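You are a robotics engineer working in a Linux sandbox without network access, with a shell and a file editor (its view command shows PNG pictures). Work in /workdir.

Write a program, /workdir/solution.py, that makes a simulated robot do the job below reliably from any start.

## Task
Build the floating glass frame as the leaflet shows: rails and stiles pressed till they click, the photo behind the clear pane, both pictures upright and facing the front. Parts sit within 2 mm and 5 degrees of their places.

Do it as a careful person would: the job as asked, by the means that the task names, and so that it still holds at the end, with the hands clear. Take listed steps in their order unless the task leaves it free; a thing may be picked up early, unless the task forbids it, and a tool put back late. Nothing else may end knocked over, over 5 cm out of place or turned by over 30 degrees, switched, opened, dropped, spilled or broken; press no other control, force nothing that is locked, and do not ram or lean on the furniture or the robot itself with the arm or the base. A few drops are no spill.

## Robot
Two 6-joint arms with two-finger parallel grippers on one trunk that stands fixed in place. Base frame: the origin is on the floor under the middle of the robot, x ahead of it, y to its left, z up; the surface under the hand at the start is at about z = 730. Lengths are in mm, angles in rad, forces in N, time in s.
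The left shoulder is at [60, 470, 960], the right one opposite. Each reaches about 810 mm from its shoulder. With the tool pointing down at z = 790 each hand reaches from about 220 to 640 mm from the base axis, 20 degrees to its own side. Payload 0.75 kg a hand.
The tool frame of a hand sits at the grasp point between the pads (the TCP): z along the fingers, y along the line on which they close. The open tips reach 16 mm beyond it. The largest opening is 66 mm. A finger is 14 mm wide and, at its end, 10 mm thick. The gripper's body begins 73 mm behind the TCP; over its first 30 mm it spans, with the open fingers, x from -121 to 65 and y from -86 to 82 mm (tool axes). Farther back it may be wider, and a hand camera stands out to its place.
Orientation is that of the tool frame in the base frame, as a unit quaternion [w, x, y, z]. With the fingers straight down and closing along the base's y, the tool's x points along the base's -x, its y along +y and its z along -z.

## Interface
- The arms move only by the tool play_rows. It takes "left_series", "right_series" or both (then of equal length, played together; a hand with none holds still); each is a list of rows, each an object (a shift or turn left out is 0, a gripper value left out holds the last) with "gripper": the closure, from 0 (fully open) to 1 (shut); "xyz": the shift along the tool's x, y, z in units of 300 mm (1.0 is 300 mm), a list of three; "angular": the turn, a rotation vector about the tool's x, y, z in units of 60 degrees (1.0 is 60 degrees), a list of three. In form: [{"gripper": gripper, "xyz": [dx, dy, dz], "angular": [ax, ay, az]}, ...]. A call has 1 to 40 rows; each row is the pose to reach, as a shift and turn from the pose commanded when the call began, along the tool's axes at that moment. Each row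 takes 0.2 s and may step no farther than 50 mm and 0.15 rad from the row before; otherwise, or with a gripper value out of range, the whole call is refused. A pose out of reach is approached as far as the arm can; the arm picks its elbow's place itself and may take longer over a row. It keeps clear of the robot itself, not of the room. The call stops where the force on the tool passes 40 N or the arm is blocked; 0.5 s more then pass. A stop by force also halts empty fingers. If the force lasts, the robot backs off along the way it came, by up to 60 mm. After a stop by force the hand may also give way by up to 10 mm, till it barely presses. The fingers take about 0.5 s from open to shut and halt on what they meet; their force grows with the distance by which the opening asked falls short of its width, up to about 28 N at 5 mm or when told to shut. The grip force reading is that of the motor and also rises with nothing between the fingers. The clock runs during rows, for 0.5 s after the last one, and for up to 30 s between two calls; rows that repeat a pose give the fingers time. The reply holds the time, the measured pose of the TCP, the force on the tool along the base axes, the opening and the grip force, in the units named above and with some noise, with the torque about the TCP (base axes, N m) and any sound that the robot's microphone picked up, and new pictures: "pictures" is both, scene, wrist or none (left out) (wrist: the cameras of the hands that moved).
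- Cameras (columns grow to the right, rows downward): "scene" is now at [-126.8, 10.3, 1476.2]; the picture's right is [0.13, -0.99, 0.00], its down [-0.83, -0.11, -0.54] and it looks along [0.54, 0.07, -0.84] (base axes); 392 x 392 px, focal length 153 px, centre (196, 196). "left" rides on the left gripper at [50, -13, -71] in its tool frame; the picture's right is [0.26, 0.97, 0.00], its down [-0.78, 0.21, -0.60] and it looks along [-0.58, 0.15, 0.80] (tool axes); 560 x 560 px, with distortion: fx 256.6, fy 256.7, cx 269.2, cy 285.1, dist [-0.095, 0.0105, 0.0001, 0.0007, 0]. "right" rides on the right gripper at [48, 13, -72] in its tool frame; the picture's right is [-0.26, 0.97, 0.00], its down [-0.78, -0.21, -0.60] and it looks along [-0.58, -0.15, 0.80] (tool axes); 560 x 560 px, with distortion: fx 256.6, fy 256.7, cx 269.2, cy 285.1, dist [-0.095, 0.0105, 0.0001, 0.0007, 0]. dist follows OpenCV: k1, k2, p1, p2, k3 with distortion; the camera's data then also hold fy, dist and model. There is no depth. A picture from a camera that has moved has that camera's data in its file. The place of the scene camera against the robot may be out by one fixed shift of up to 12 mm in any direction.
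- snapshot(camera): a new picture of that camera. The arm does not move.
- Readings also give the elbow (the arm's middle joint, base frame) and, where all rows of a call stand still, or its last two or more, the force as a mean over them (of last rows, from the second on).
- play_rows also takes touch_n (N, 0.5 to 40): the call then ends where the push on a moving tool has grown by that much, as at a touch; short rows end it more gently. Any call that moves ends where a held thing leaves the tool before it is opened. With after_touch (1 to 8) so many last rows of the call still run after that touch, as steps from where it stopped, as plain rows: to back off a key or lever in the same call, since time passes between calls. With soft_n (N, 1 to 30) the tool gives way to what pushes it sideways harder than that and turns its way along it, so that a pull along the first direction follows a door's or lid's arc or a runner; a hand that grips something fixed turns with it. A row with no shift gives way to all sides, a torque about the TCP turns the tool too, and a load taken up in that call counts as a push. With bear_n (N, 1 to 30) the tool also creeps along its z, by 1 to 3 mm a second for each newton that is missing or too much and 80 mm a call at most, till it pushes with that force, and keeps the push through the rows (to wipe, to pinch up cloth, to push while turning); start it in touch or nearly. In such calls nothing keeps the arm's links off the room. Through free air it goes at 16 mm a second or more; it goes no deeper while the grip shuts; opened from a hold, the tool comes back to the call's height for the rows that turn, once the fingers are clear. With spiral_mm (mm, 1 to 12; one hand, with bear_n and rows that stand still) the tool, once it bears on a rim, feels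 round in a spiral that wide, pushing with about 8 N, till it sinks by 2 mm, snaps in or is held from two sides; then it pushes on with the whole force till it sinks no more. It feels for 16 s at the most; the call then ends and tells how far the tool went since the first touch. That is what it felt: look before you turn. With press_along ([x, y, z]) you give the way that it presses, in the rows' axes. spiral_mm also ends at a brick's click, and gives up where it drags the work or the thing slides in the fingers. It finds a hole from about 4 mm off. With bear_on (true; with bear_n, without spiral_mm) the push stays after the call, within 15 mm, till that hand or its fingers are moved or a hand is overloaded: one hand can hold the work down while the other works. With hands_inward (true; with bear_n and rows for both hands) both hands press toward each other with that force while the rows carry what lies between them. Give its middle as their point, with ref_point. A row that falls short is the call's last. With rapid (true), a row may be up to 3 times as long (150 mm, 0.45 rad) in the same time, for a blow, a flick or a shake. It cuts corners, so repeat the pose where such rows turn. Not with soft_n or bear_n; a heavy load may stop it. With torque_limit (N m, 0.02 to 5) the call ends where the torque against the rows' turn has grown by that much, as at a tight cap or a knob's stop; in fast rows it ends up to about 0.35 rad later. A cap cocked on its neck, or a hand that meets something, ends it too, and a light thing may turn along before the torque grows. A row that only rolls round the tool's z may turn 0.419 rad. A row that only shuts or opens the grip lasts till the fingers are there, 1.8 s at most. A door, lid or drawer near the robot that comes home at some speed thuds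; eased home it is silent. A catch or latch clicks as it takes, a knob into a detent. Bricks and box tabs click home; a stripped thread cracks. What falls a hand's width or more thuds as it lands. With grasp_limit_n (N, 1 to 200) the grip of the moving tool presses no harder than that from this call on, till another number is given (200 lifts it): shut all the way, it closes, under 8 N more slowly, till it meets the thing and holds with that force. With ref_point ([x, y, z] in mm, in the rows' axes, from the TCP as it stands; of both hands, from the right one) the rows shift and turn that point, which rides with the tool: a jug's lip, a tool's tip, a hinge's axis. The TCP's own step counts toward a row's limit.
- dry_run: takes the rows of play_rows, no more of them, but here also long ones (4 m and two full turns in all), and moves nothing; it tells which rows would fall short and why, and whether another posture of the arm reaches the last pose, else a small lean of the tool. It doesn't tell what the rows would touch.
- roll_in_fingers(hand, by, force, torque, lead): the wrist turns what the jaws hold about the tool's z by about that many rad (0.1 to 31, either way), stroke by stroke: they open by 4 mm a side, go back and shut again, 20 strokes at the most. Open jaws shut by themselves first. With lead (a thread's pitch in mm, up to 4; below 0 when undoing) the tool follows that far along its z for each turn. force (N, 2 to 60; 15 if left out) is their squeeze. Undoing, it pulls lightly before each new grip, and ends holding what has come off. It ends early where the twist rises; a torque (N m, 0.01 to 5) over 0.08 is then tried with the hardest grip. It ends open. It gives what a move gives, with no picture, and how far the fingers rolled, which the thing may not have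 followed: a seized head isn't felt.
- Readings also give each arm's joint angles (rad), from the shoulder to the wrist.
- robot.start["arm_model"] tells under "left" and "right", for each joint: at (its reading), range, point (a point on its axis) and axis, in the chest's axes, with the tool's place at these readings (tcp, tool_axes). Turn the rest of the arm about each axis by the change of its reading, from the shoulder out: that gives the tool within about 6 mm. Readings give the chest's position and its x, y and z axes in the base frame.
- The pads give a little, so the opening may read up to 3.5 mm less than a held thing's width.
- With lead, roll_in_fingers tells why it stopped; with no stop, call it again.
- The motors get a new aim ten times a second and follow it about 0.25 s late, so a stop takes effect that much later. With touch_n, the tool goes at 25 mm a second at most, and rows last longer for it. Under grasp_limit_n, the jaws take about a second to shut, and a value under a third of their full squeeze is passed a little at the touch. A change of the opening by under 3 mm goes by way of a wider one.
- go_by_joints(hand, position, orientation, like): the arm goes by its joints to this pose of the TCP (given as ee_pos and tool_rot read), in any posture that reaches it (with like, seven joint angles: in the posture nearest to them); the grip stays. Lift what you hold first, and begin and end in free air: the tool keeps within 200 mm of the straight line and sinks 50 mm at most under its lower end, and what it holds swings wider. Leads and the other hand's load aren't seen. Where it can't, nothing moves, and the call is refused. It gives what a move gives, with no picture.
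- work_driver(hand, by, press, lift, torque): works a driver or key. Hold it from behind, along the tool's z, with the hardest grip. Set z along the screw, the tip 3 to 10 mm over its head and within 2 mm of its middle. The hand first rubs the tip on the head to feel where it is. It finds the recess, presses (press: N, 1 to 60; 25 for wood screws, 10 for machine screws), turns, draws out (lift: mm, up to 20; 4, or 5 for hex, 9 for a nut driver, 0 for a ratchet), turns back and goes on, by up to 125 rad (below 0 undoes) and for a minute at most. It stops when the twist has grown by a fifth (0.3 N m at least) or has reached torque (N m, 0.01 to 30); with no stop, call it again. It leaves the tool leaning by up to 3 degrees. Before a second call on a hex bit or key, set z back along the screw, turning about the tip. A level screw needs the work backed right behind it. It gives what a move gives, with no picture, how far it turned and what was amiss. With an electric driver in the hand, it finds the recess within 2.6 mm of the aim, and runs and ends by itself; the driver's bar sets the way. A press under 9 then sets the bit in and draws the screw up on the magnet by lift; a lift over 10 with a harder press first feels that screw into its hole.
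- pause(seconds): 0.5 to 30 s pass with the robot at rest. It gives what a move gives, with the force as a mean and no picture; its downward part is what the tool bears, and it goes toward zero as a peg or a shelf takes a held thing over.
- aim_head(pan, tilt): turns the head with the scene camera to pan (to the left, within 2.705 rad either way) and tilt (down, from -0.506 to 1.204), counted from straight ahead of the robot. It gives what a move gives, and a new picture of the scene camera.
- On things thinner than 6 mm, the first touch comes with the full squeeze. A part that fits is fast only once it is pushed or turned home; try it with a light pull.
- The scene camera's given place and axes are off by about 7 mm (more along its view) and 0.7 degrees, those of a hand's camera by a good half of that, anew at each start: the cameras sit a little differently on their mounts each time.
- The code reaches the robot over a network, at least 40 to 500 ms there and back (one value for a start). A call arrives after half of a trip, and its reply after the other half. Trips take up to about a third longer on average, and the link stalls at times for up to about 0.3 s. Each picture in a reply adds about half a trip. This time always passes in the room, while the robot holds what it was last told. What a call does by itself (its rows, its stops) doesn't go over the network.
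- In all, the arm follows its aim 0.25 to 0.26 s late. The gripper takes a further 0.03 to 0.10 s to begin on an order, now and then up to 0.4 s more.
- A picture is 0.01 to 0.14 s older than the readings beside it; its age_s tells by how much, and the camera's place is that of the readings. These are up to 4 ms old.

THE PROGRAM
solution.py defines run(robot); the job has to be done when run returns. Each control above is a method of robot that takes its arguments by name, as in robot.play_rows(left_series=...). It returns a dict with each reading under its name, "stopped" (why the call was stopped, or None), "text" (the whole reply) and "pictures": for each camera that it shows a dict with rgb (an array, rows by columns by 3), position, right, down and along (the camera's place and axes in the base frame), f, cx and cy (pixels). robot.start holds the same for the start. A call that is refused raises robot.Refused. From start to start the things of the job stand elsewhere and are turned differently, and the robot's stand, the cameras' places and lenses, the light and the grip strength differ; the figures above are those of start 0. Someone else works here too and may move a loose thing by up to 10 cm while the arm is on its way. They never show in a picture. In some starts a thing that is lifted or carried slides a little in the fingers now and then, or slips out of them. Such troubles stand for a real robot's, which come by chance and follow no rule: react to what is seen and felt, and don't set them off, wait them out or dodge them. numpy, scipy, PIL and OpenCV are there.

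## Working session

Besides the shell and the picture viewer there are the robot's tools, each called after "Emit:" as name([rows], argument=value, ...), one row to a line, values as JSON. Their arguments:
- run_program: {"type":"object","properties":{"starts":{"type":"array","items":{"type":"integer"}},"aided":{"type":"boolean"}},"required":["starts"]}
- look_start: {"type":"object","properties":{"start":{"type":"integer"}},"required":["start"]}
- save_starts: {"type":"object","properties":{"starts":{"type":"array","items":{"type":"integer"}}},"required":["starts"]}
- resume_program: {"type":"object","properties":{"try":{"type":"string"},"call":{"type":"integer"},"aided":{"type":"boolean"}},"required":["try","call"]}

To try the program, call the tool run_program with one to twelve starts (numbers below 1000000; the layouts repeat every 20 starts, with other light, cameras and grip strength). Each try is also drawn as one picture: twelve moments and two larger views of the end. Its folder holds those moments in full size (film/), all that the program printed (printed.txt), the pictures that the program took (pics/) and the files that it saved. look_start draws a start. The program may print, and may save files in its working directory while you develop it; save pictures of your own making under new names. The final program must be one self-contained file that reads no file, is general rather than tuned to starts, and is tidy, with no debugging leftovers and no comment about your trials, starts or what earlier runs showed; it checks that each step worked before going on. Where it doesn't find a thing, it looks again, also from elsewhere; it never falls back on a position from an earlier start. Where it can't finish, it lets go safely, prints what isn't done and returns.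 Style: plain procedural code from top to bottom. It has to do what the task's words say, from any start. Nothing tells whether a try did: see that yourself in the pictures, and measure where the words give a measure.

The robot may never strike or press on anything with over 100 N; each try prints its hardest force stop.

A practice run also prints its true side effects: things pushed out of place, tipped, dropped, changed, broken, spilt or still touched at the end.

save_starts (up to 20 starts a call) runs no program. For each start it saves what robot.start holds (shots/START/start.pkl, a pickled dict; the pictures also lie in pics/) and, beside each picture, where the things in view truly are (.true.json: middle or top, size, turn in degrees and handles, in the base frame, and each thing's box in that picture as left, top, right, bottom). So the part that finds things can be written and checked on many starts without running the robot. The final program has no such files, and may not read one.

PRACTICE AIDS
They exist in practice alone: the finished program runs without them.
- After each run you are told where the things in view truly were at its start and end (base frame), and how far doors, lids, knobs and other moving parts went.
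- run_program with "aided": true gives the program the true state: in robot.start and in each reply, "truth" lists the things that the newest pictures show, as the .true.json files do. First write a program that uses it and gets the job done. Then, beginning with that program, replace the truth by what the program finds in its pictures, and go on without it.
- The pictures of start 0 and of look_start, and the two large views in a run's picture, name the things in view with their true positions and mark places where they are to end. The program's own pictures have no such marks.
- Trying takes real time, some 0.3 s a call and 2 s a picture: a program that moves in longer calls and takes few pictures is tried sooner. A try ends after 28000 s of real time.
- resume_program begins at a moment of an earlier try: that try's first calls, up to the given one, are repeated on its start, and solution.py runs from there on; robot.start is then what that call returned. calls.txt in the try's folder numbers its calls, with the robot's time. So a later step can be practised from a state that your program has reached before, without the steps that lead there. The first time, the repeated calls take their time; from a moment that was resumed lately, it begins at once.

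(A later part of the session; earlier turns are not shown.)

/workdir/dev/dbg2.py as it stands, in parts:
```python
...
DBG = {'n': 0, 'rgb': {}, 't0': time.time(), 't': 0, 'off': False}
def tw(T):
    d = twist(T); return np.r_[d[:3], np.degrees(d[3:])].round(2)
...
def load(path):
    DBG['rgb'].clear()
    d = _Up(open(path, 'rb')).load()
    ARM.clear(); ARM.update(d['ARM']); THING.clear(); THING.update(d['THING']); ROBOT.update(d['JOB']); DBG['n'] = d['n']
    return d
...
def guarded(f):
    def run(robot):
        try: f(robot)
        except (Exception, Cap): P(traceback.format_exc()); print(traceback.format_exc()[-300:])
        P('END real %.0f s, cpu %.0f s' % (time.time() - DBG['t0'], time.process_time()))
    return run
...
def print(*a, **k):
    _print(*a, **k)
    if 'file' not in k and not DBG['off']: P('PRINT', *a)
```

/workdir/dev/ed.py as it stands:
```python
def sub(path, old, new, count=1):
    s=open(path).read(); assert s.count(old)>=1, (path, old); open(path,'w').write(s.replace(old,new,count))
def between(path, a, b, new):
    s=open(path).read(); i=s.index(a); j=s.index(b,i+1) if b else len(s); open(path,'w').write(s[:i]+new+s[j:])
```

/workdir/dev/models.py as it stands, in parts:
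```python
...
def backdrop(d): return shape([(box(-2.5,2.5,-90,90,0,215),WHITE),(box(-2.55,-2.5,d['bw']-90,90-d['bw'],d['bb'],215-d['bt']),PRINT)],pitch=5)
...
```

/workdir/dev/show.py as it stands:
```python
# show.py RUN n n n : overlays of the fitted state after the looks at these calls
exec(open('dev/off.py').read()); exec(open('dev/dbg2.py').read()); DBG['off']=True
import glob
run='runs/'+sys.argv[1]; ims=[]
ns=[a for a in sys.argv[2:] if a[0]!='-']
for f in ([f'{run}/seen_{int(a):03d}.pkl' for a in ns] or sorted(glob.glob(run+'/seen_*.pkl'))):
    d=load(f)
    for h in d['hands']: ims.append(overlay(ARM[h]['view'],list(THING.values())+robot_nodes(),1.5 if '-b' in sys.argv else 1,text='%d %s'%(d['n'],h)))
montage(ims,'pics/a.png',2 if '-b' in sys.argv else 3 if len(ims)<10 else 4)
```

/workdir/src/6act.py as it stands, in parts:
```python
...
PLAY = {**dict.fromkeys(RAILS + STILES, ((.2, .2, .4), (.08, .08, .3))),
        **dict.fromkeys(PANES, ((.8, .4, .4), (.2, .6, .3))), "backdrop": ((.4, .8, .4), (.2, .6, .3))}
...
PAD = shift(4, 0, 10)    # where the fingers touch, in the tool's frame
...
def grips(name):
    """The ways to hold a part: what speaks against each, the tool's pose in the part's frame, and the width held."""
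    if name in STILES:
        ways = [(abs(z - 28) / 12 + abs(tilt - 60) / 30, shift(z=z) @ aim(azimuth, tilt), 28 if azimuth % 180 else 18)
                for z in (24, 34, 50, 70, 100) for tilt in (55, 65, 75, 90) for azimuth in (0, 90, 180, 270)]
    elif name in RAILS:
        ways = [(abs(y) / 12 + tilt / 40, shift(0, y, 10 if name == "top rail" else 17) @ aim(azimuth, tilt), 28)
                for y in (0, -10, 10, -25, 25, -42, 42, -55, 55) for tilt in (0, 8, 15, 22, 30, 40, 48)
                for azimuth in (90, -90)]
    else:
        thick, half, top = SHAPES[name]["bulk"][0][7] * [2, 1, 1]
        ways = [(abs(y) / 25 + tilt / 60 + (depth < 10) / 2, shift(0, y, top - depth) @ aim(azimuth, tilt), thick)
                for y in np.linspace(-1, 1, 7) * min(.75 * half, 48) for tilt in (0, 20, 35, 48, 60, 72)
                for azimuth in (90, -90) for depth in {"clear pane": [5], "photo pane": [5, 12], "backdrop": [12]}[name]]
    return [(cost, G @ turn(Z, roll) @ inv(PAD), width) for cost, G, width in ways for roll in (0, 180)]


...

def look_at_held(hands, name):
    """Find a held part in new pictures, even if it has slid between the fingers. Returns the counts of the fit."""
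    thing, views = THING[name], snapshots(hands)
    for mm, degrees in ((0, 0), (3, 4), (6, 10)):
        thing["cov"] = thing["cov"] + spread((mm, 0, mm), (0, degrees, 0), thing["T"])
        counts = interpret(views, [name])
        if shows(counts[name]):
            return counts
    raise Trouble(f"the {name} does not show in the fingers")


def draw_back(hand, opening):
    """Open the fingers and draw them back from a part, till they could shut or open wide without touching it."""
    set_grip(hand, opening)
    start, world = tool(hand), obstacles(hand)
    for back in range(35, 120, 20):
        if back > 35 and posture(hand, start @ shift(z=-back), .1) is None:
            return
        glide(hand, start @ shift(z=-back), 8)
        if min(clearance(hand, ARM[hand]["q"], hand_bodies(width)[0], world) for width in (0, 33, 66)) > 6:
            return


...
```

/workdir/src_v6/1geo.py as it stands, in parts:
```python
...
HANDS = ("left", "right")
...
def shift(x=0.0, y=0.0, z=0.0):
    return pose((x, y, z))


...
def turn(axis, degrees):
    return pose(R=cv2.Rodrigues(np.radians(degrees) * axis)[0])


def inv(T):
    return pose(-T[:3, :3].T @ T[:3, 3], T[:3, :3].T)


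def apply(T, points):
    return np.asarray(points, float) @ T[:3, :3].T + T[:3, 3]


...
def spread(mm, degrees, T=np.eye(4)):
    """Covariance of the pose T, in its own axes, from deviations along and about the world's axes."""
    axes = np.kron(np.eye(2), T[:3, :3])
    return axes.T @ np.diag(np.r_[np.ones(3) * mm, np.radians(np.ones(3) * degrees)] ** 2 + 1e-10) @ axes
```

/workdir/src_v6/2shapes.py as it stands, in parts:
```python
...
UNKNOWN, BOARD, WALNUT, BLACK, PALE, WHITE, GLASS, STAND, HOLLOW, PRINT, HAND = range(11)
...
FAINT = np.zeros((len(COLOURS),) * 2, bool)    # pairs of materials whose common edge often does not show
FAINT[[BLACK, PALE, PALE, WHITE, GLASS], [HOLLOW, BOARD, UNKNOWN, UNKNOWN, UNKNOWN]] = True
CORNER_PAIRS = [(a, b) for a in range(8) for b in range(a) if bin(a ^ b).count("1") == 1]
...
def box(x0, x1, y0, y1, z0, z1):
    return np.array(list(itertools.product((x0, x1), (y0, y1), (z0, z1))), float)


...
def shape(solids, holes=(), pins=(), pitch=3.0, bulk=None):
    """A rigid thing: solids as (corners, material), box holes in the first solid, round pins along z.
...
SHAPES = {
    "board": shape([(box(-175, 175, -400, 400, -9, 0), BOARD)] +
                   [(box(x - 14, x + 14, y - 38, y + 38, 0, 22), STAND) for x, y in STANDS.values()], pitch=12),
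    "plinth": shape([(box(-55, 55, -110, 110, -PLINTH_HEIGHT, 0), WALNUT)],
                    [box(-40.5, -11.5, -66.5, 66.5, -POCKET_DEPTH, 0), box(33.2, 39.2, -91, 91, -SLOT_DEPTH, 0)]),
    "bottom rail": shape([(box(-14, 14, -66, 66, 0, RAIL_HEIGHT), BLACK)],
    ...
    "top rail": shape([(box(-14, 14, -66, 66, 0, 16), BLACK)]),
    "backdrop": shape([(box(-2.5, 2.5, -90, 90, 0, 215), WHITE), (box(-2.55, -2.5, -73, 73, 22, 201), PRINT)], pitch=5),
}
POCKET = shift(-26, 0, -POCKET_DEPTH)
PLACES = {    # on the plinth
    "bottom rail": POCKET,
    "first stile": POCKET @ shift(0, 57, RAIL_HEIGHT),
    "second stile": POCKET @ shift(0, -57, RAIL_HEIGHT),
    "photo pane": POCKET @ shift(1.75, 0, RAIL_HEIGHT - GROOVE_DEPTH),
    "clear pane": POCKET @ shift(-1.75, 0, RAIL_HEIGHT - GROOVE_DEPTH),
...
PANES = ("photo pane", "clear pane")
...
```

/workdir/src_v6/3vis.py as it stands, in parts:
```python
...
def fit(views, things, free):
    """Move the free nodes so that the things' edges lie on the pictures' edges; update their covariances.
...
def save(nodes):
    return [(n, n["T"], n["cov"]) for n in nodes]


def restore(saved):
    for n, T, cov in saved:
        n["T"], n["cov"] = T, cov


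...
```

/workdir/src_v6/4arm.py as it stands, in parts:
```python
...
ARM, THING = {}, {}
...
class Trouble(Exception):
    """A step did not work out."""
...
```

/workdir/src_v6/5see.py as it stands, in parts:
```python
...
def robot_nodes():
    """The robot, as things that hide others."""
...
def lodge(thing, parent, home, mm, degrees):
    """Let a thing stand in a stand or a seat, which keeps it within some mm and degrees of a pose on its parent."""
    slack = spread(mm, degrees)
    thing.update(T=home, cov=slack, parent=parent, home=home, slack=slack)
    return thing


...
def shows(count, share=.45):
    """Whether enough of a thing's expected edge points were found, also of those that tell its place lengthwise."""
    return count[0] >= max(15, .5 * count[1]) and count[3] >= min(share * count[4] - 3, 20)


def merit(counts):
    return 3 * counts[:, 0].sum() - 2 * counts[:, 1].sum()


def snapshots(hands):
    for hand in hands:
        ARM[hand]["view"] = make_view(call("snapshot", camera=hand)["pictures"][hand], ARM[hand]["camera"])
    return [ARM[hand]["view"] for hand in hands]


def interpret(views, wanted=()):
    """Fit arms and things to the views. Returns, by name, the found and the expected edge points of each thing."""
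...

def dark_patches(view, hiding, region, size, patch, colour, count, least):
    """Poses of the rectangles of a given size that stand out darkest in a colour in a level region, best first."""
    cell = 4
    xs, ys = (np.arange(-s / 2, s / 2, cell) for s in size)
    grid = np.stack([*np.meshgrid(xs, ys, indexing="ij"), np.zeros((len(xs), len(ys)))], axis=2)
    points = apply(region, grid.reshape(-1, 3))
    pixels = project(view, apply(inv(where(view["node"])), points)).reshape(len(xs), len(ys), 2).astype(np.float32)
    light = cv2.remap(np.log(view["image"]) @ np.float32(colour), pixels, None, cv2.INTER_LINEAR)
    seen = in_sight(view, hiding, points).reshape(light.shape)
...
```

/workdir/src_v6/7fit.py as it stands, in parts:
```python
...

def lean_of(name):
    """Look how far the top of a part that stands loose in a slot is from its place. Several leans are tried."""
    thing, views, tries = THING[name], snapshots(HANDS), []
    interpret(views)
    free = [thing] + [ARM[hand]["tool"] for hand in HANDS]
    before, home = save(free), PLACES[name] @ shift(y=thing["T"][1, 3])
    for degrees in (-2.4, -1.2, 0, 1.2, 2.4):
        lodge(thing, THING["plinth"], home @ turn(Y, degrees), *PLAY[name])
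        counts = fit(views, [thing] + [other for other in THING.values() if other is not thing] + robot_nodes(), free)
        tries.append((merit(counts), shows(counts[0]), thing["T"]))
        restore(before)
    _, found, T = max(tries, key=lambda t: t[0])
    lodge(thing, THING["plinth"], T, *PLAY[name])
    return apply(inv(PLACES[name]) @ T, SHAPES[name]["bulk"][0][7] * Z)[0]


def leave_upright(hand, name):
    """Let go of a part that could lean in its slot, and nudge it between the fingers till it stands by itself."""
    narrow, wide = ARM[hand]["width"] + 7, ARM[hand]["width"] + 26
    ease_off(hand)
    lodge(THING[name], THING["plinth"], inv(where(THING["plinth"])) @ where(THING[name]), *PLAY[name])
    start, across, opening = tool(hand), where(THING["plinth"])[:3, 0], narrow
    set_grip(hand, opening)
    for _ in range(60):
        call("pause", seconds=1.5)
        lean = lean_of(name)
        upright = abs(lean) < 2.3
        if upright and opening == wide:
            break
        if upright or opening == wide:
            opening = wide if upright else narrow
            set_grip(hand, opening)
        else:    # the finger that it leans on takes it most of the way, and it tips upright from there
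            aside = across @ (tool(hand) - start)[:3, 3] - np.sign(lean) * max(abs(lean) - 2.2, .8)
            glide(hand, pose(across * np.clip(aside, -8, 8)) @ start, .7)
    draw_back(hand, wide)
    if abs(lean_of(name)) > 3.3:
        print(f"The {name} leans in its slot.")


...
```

```bash
cd /workdir && W=190 ./lg 032_start114 148 167 'miss \[|innov' ; python dev/show.py 032_start114 155 160 164
```

```text
[148 372s] r 1 at [307.98 -271.11 763.59] F [-1.8, -0.4, 0.5] op 17.1 
[149 374s] r 8 at [307.99 -271.01 797.21] F [0.0, 0.4, -2.9] op 17.1 
[150 374s] LOOK ['right'] ['second stile'] 0.9s plinth 2/2 board 7/7 backdr 32/36 second 70/81(28/28) top ra 33/33
[150 374s] second stile moved [-0.32 0.42 0.02 -0.14 0.11 0.1] at [-51.12 -236.91 26.26 -3.9 -89.47 -3.49] sd [0.17 0.2 0.09 0.09 0.09 0.18]
[151 384s] r 37 at [266.58 11.32 1057.25] F [-0.9, -4.5, -0.2] op 17.0 
[152 388s] l 1 at [332.42 86.19 899.62] F [-0.3, 1.9, 0.8] op 45.9 
[153 393s] l 22 at [297.29 90.91 1048.97] F [1.6, -1.6, 0.8] op 45.9 
[155 393s] LOOK ['left', 'right'] ['second stile'] 6.4s plinth 197/205 board 35/38 photo 57/57 clear 29/29 backdr 247/313 first 205/207 second 39/160(14/54) top ra 25/25 bottom 114/120
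[155 393s] second stile moved [0. 0. 0. 0. 0. 0.] at [-134.39 126.9 247.72 -29.37 -72.36 154.02] sd [2.01 2.01 2. 0.51 0.51 0.53]
[155 393s] PRINT prep failed the second stile is not where it was
[156 402s] r 4 at [265.46 15.63 1054.06] F [0.5, 1.5, 0.5] op 17.1 
[156 402s] PRINT no grip on the second stile leads to its place; trying again
[157 410s] l 3 at [296.18 90.54 1047.2] F [1.9, -1.7, 1.6] op 45.9 
[158 411s] r 3 at [265.07 15.74 1052.87] F [0.0, 1.3, 0.5] op 17.1 
[159 420s] r 36 at [304.82 -268.86 797.98] F [1.3, 3.2, 0.9] op 17.0 
[160 420s] LOOK ['right'] ['second stile'] 3.2s plinth 15/15 board 8/8 backdr 30/34 second 36/73(15/21) top ra 30/30
[160 420s] second stile moved [0. 0. 0. 0. 0. 0.] at [-54.35 -234.02 27.13 -3.01 -89.66 -4.02] sd [2.01 2.01 2. 0.51 0.51 0.53]
[160 420s] LOOK ['right'] ['second stile'] 3.4s plinth 2/2 board 8/8 backdr 30/34 second 36/73(15/21) top ra 30/30
[160 420s] second stile moved [0. 0. 0. 0. 0. 0.] at [-54.48 -234.13 27.24 -3.12 -89.63 -4.05] sd [3.61 2.01 3.61 0.51 4.03 0.53]
[160 420s] LOOK ['right'] ['second stile'] 3.3s plinth 2/2 board 8/8 backdr 30/34 second 38/78(18/23) top ra 30/30
[160 420s] second stile moved [0. 0. 0. 0. 0. 0.] at [-54.06 -233.99 27. -3.29 -89.65 -4.03] sd [7. 2.01 7. 0.51 10.78 0.53]
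[160 420s] PRINT the second stile does not show in the fingers; trying again
[161 431s] l 3 at [295.69 89.61 1045.78] F [1.3, -2.3, 1.6] op 45.9 
[162 433s] r 3 at [304.11 -270.97 796.26] F [0.7, 2.3, 2.1] op 17.0 
[163 434s] r 4 at [306.54 -274.87 796.75] F [0.5, -0.7, -2.9] op 17.0 
[164 434s] LOOK ['right'] ['second stile'] 2.4s plinth 1/1 board 7/7 backdr 26/28 second 28/52(10/19) top ra 20/20
[164 434s] second stile moved [4.56 4.08 8.91 1.33 12.93 2.49] at [-60.59 -234.52 30.92 -4.32 -76.64 -0.88] sd [0.17 0.34 0.08 0.15 0.07 0.13]
[164 434s] top rail moved [-1.42 0.68 0.68 -0.16 0.16 0.34] at [-57.68 -317.04 -18.97 -0.02 0.25 -68.45] sd [1.83 2.06 0.82 0.29 0.33 0.78]
[165 440s] r 11 at [322.64 -271.6 757.51] F [-6.9, -5.6, 23.8] op 17.6 
[166 441s] r 4 at [323.05 -271.05 757.67] F [-2.4, 0.2, 7.6] op 17.5 stopped in row 3 (right hand): the force on the tool passed its limit at 55 N (the readings are from after the stop); the
[166 441s] PRINT the right arm was stopped: stopped in row 3 (right hand): the force on the tool passed its limit at 55 N (the readings are from after the stop); the commanded pose is now th
[167 442s] l 3 at [295.18 89.8 1044.1] F [-0.7, 0.1, 0.0] op 45.9 ['stops so far: 1, the hardest at 55 N'] 
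```

View /workdir/pics/a.png

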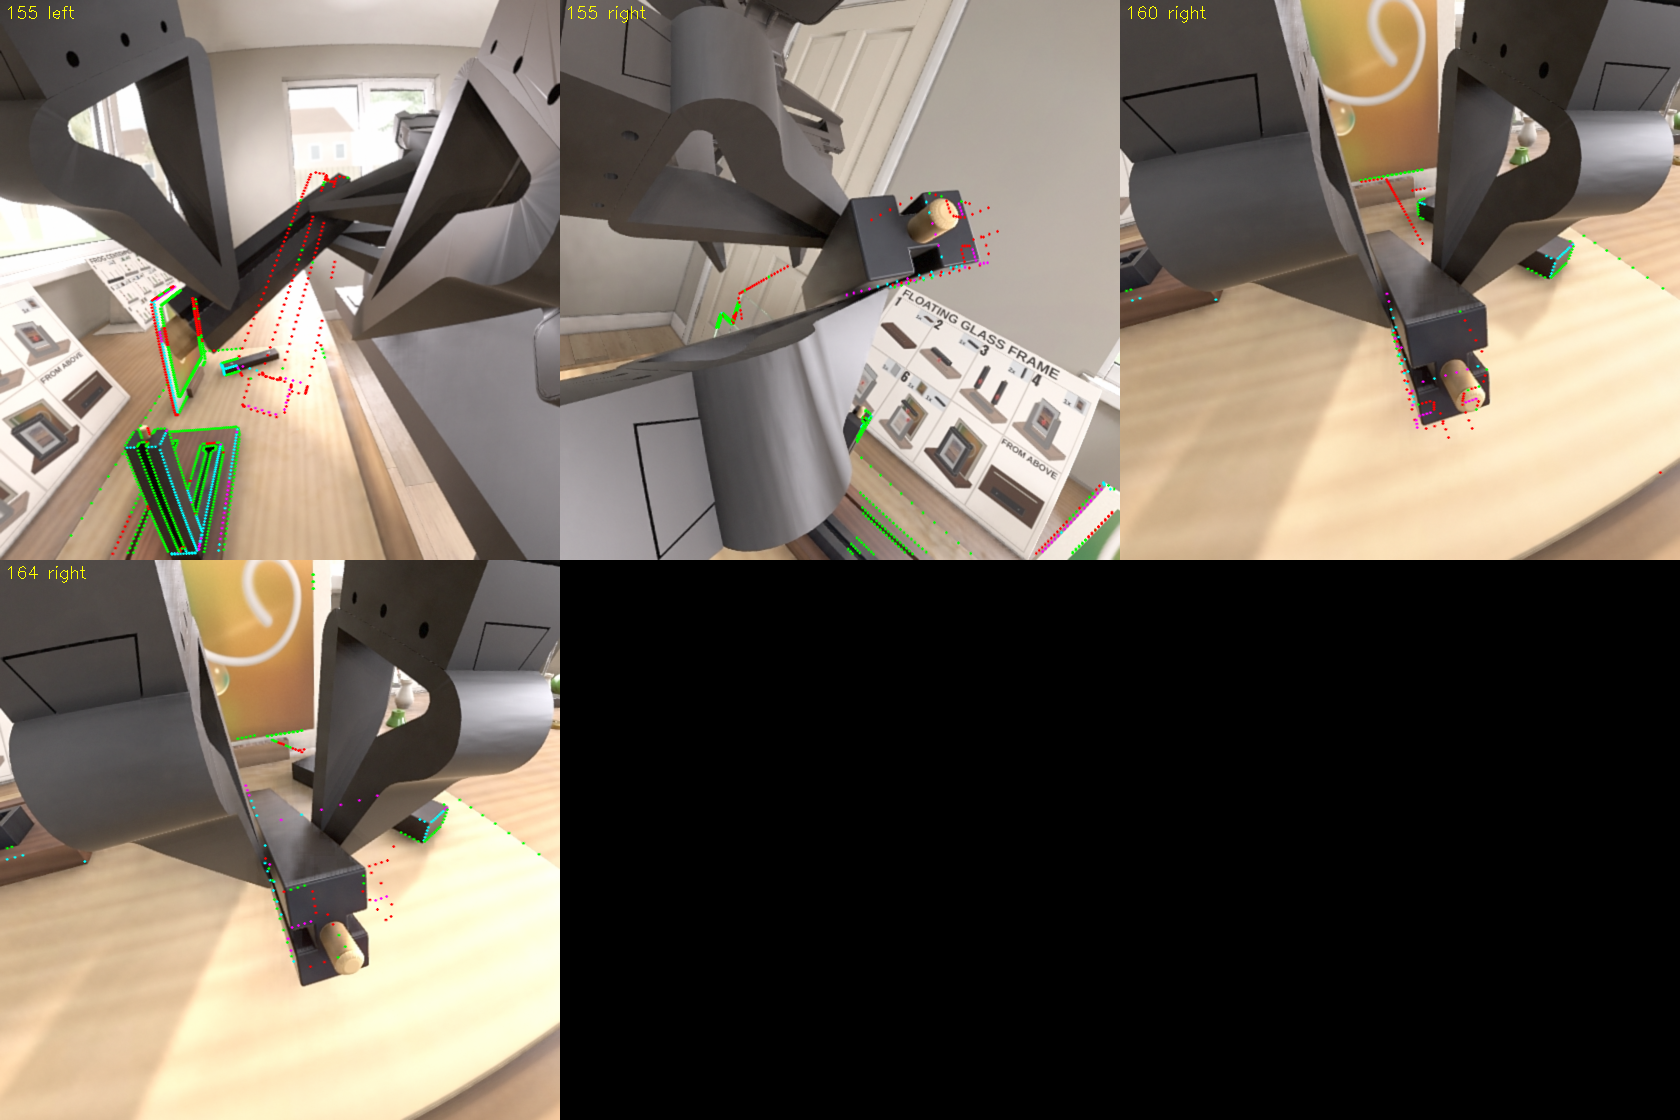

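```bash
cd /workdir && W=190 ./lg 032_start116 252 268 'miss \[|innov' ; python dev/show.py 032_start116 261 $(ls runs/032_start116 | grep seen_ | sed 's/seen_//; s/.pkl//' | awk '$1>261' | head -1)
```

```text
[253 625s] LOOK ['left', 'right'] ['backdrop'] 4.1s plinth 94/94 board 65/65 photo 241/241 clear 384/408 backdr 11/66(11/37) bottom 16/16 first 51/54 second 145/187 top ra 23/23
[253 625s] backdrop moved [0. 0. 0. 0. 0. 0.] at [-95.92 0.16 105.64 0.02 -0.31 1.31] sd [0.94 1.76 0.77 0.52 0.25 0.1]
[254 631s] l 3 at [421.21 110.16 1071.36] F [2.5, -1.1, 0.2] op 23.1 
[255 632s] l 3 at [421.57 110.24 1073.26] F [4.6, -3.2, 2.7] op 23.1 
[256 633s] l 1 at [421.47 110.44 1072.87] F [1.8, -2.3, 0.3] op 4.4 
[257 634s] r 1 at [421.64 59.21 1070.41] F [-0.8, 0.6, -0.3] op 22.4 
[258 636s] r 7 at [421.53 27.88 1093.3] F [0.2, 1.3, -0.7] op 22.4 
[259 638s] r 5 at [423.26 11.52 1096.05] F [1.2, 1.1, -0.4] op 22.4 
[261 638s] LOOK ['left', 'right'] ['backdrop'] 4.0s plinth 101/104 board 94/97 photo 318/350 clear 310/355 backdr 40/100(14/41) bottom 51/55 first 50/58 second 153/191 top ra 76/78
[261 638s] backdrop moved [0. 0. 0. 0. 0. 0.] at [-96.27 3.05 105.51 0.38 -0.25 1.32] sd [1.5 1.5 1.5 2. 2. 2.]
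[261 638s] LOOK ['left', 'right'] ['backdrop'] 4.5s plinth 101/104 board 94/96 photo 317/350 clear 310/355 backdr 39/100(14/41) bottom 50/55 first 50/58 second 153/191 top ra 76/78
[261 638s] backdrop moved [0. 0. 0. 0. 0. 0.] at [-96.28 3.16 105.59 0.38 -0.25 1.31] sd [1.5 3.35 3.35 4.47 2. 2.]
[261 638s] LOOK ['left', 'right'] ['backdrop'] 4.5s plinth 101/104 board 94/96 photo 316/350 clear 310/355 backdr 39/100(14/41) bottom 49/54 first 50/58 second 153/191 top ra 76/78
[261 638s] backdrop moved [0. 0. 0. 0. 0. 0.] at [-96.28 3.24 105.66 0.38 -0.24 1.3] sd [1.5 6.87 6.87 10.95 2. 2.]
[261 638s] PRINT the backdrop does not show in the fingers; trying again
[262 653s] l 3 at [421.29 112.73 1074.76] F [2.3, -1.6, -0.2] op 4.4 
[263 654s] r 3 at [421.96 10.63 1099.75] F [-0.8, -0.8, -1.3] op 22.4 
[263 654s] CHECKPOINT held backdrop
[263 654s] BEGIN carry_over backdrop
[264 662s] l 37 at [553.41 118.32 1002.48] F [-3.3, 1.7, -1.6] op 4.4 
[265 664s] r 1 at [421.58 10.82 1102.63] F [2.2, 1.4, 0.6] op 66.0 
[266 681s] r 40 at [416.13 41.54 943.59] F [-3.5, -7.1, -1.5] op 66.0 
[267 684s] r 8 at [415.83 52.34 946.43] F [2.3, 4.8, 1.1] op 66.0 
```

View /workdir/pics/a.png

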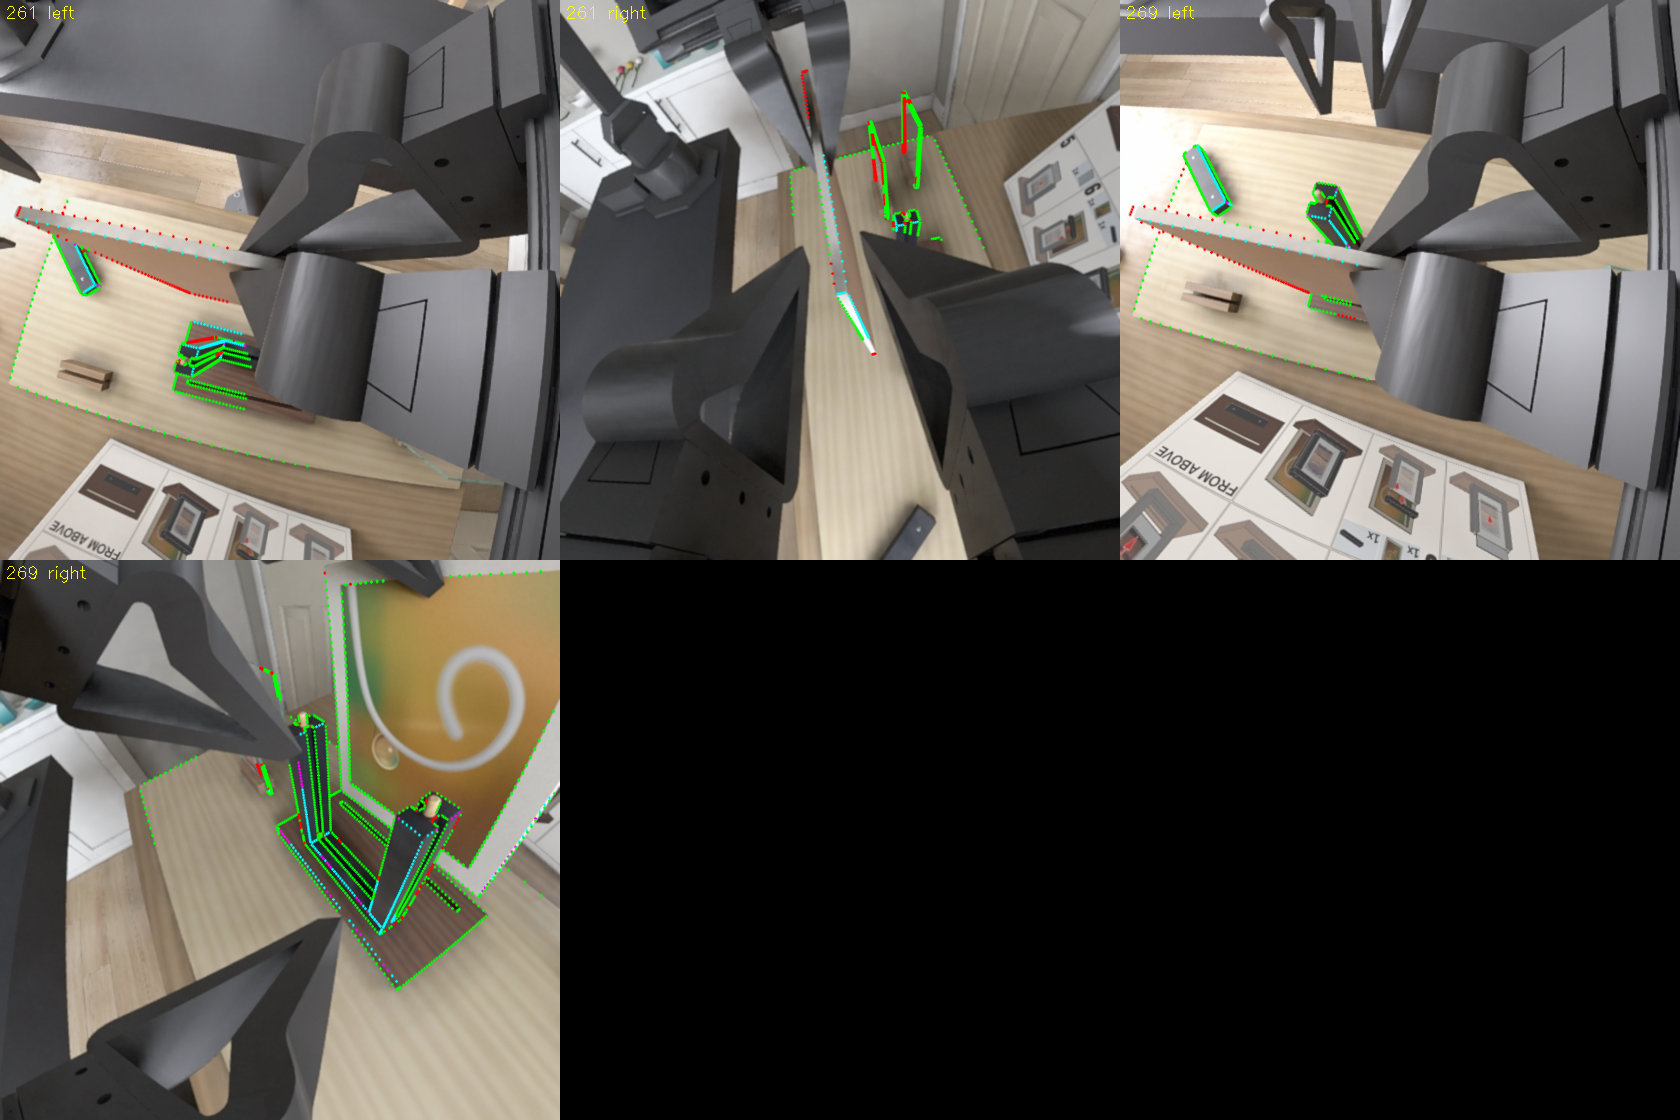

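```bash
cd /workdir && python - <<'E'
exec(open('dev/ed.py').read())
sub('src/2shapes.py','''    "backdrop": shape([(box(-2.5, 2.5, -90, 90, 0, 215), WHITE), (box(-2.55, -2.5, -73, 73, 22, 201), PRINT)], pitch=5),
''','''    "backdrop": shape([(box(-2.5, 2.5, -90, 90, 0, 215), WHITE), (box(-2.55, -2.5, -73, 73, 22, 201), PRINT),
                       (box(2.5, 2.55, -90, 90, 0, 215), STAND)], pitch=5),
''')
sub('src/2shapes.py','FAINT[[BLACK, PALE, PALE, WHITE, GLASS], [HOLLOW, BOARD, UNKNOWN, UNKNOWN, UNKNOWN]] = True','FAINT[[BLACK, PALE, WHITE, PALE, WHITE, GLASS, STAND], [HOLLOW, BOARD, BOARD, UNKNOWN, UNKNOWN, UNKNOWN, UNKNOWN]] = True')
sub('src/5see.py','def dark_patches(','''def likeliest(views, name, starts, cov):
    """Fit a thing from several starting poses. Returns the fitted pose that explains the views best."""
    free = [THING[name]] + [ARM[hand]["tool"] for hand in HANDS]
    before, tries = save(free), []
    for T in starts:
        THING[name].update(T=T, cov=cov)
        tries.append((merit(fit(views, list(THING.values()) + robot_nodes(), free)), THING[name]["T"]))
        restore(before)
    return max(tries, key=lambda t: t[0])[1]


def dark_patches(''')
between('src/6act.py','def look_at_held','def draw_back','''def look_at_held(hands, name):
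    """Find a held part in new pictures, even if it has slid or swung in the fingers. Returns the counts of the fit."""
    thing, views = THING[name], snapshots(hands)
    counts = interpret(views, [name])
    if not shows(counts[name]):
        before = save([thing])
        swings = [PAD @ turn(Y, degrees) @ inv(PAD) @ thing["T"] for degrees in (0, *range(-54, 55, 9))]
        thing.update(T=likeliest(views, name, swings, spread((5, 1, 5), (1.5, 4, 1.5), thing["T"])), cov=spread(2, 2))
        counts = interpret(views, [name])
        if not shows(counts[name]):
            restore(before)
            raise Trouble(f"the {name} does not show in the fingers")
    return counts


''')
between('src/7fit.py','def lean_of','def leave_upright','''def lean_of(name):
    """Look how far the top of a part that stands loose in a slot is from its place."""
    thing, views = THING[name], snapshots(HANDS)
    interpret(views)
    leans = [PLACES[name] @ shift(y=thing["T"][1, 3]) @ turn(Y, degrees) for degrees in (-2.4, -1.2, 0, 1.2, 2.4)]
    lodge(thing, THING["plinth"], likeliest(views, name, leans, spread(*PLAY[name])), *PLAY[name])
    return apply(inv(PLACES[name]) @ thing["T"], SHAPES[name]["bulk"][0][7] * Z)[0]


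''')
E
cat > dev/r7.py <<'E'
exec(open('dev/off.py').read()); exec(open('dev/dbg2.py').read()); DBG['off']=True
import re
def P(*a): pass
for r,n,name in (('032_start116',261,'backdrop'),('032_start116',253,'backdrop'),('027_start109',336,'backdrop'),('027_start109',343,'backdrop'),('032_start114',155,'second stile'),('032_start114',160,'second stile'),('032_start114',164,'second stile')):
    d=load('runs/%s/look_%03d.pkl'%(r,n)); snapshots=lambda hs:[ARM[h]['view'] for h in hs]
    if n in(160,164,261): THING[name]['cov']=spread(1.5,2)
    T0=THING[name]['T']; t=time.process_time()
    try: c=look_at_held(d['hands'],name)[name]
    except Trouble as e: c=e
    print(r,n,c,tw(inv(PAD)@THING[name]['T']@inv(T0)@PAD),'%.0fs'%(time.process_time()-t),flush=True)
for r in ('032_start108','032_start113','032_start114'):
    out=[]
    for n,v in re.findall(r'\[(\d+) \d+s\] TOP ([-0-9.]+)',open('runs/%s/log.txt'%r).read()):
        load('runs/%s/look_%03d.pkl'%(r,int(n))); out.append('%s/%.1f'%(v,lean_of('backdrop')))
    print(r,*out,flush=True)
E
python dev/r7.py
```

```text
032_start116 261 [ 93  93 133  51  51] [-0.33  0.25  0.94  0.22  0.39 -0.03] 1s
032_start116 253 [64 64 99 64 64] [-0.4  -0.08  0.32  0.03  0.21 -0.05] 1s
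027_start109 336 [59 60 77 59 60] [-8.21 -0.05 -4.59  0.11  2.48  0.07] 2s
027_start109 343 [55 55 75 55 55] [ 0.49 -0.22  0.2  -0.06 -0.08  0.04] 1s
032_start114 155 [196 215 219  59  71] [ 1.39  0.01 -0.6  -0.68 25.73 -0.12] 38s
032_start114 160 [37 73 85 15 21] [-0.96 -0.14 -2.12 -1.72  2.26 -1.38] 3s
032_start114 164 [78 78 83 24 24] [ 1.32  0.14 -0.91 -0.37 19.95 -0.83] 29s
032_start108 -2.2/-2.1 -3.4/-3.4 -3.6/-3.6 -3.5/-3.6 3.2/3.7 3.3/3.2 3.1/3.3 -0.2/-0.1 -0.1/-0.1 -0.2/0.2
032_start113 5.7/5.7 -4.2/-4.2 0.9/0.9 1.0/1.0 1.2/1.2
032_start114 3.5/3.5 -4.3/-4.3 3.9/3.9 2.9/2.9 0.2/0.2 0.2/0.2 0.1/0.2
```

```bash
cd /workdir && python - <<'E'
import re,glob,collections,numpy as np
D=collections.defaultdict(list)
for f in glob.glob('runs/027*/log.txt')+glob.glob('runs/032*/log.txt'):
    for l in open(f):
        m=re.search(r"LOOK \[(.*?)\] \['(.*?)'\] ([0-9.]+)s (.*)",l)
        if not m: continue
        k=re.search(re.escape(m.group(2)[:6])+r" +(\d+)/(\d+)\(",m.group(4))
        if k: D[m.group(2),m.group(1).count(',')+1].append(int(k.group(1))/int(k.group(2)))
for k in sorted(D): v=np.array(D[k]); print(k,len(v),np.percentile(v,[1,5,20,50]).round(2),((v>=.5)&(v<.65)).sum(),((v>=.65)&(v<.75)).sum())
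E
```

```text
('backdrop', 1) 93 [0.09 0.16 0.34 0.68] 17 7
('backdrop', 2) 204 [0.19 0.54 0.8  0.88] 12 7
('bottom rail', 1) 100 [0.2  0.64 0.87 0.98] 2 5
('bottom rail', 2) 93 [0.86 0.91 0.94 0.98] 0 0
('clear pane', 1) 33 [0.52 0.54 0.67 0.98] 6 2
('clear pane', 2) 72 [0.53 0.61 0.71 0.78] 7 20
('first stile', 1) 166 [0.41 0.74 0.89 0.98] 1 8
('first stile', 2) 143 [0.57 0.82 0.91 0.97] 3 2
('photo pane', 1) 33 [0.51 0.52 0.63 0.78] 8 6
('photo pane', 2) 112 [0.58 0.65 0.78 0.86] 6 12
('second stile', 1) 133 [0.37 0.64 0.91 0.97] 1 2
('second stile', 2) 129 [0.59 0.8  0.91 0.96] 4 0
('top rail', 1) 78 [0.5  0.55 0.82 1.  ] 7 4
('top rail', 2) 71 [0.58 0.76 0.86 0.96] 3 1
```

```bash
cd /workdir && python - <<'E'
exec(open('dev/ed.py').read())
between('src/6act.py','def look_at_held','def draw_back','''def look_at_held(hands, name):
    """Find a held part in new pictures, even if it has slid or swung in the fingers. Returns the counts of the fit."""
    thing, views = THING[name], snapshots(hands)
    counts = interpret(views, [name])
    found, expected = counts[name][:2] if shows(counts[name]) else (0, 1)
    if found < (.5 if name in PANES else .62) * expected:
        before = save([thing])
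        swings = [PAD @ turn(Y, degrees) @ inv(PAD) @ thing["T"] for degrees in range(-54, 55, 9)]
        thing.update(T=likeliest(views, name, swings, spread((5, 1, 5), (1.5, 4, 1.5), thing["T"])), cov=spread(2, 2))
        swung = interpret(views, [name])
        if shows(swung[name]) and swung[name][0] > 1.25 * found:
            return swung
        restore(before)
    if not found:
        raise Trouble(f"the {name} does not show in the fingers")
    return counts


''')
E
awk 'length>120{print FILENAME": "FNR}' src/*.py; sed -i "s/^for r in ('032_start108'.*/for r in ():/" dev/r7.py; python dev/r7.py | tail -3; cat > dev/t9.py <<'E'
DBG['allow'] = 900
run = guarded(run)
E
python dev/fake.py -q 8 14 2>&1 | tail -8 | cut -c1-400; python build.py dbg2 t9
```

```text
src/2shapes.py: 8
src/6act.py: 63
032_start114 155 [196 215 219  59  71] [ 1.39  0.01 -0.6  -0.68 25.73 -0.12] 37s
032_start114 160 [73 73 79 21 21] [ 1.33  0.14 -0.97 -0.42 20.68 -1.11] 20s
032_start114 164 [78 78 83 24 24] [ 1.32  0.14 -0.91 -0.37 19.94 -0.84] 23s

layout 8 [475. 150.]
  bottom l 0.0 [ 0 17]  first  l 3.7 [ 0 70]  second r 0.8 [ 0 24] ->  second l 0.5 [ 0 24]  photo  l 0.0 [  0 134]  clear  l 0.5 [  0 141]  top ra r 0.0 [ 0 10] ->  top ra l 0.0 [ 0 10]  backdr r 2.1 [-32 203] ->  backdr l 0.6 [  0 203]The backdrop leans in its slot.
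 t 689

layout 14 [475. -50.]
  bottom l 3.1 [25 17] ->  bottom r 0.0 [ 0 17]  first  r 0.5 [ 0 24]  second r 1.3 [ 0 24] ->  second r 0.5 [ 0 24]  photo  l 1.3 [  0 141]  clear  l 1.3 [  0 141]  top ra r 3.5 [42 10] ->  top ra r 0.6 [ 0 10]  backdr r 0.6 [  0 203]The backdrop leans in its slot.
 t 710
1805 lines
```

```bash
cd /workdir && python - <<'E'
exec(open('dev/ed.py').read())
sub('src/2shapes.py','FAINT[[BLACK, PALE, WHITE, PALE, WHITE, GLASS, STAND], [HOLLOW, BOARD, BOARD, UNKNOWN, UNKNOWN, UNKNOWN, UNKNOWN]] = True','FAINT[BLACK, HOLLOW] = FAINT[[PALE, WHITE], BOARD] = FAINT[[PALE, WHITE, GLASS, STAND], UNKNOWN] = True')
sub('src/6act.py','''        thick, half, top = SHAPES[name]["bulk"][0][7] * [2, 1, 1]
''','''        thick, half, top = SHAPES[name]["bulk"][0][7] * [2, 1, 1]
        depths = {"clear pane": [5], "photo pane": [5, 12], "backdrop": [12]}[name]
''')
sub('src/6act.py','for depth in {"clear pane": [5], "photo pane": [5, 12], "backdrop": [12]}[name]]','for depth in depths]')
E
awk 'length>120{print FILENAME": "FNR}' src/*.py; python build.py dbg2 t9; python -c "import solution"
```

```text
1806 lines
```

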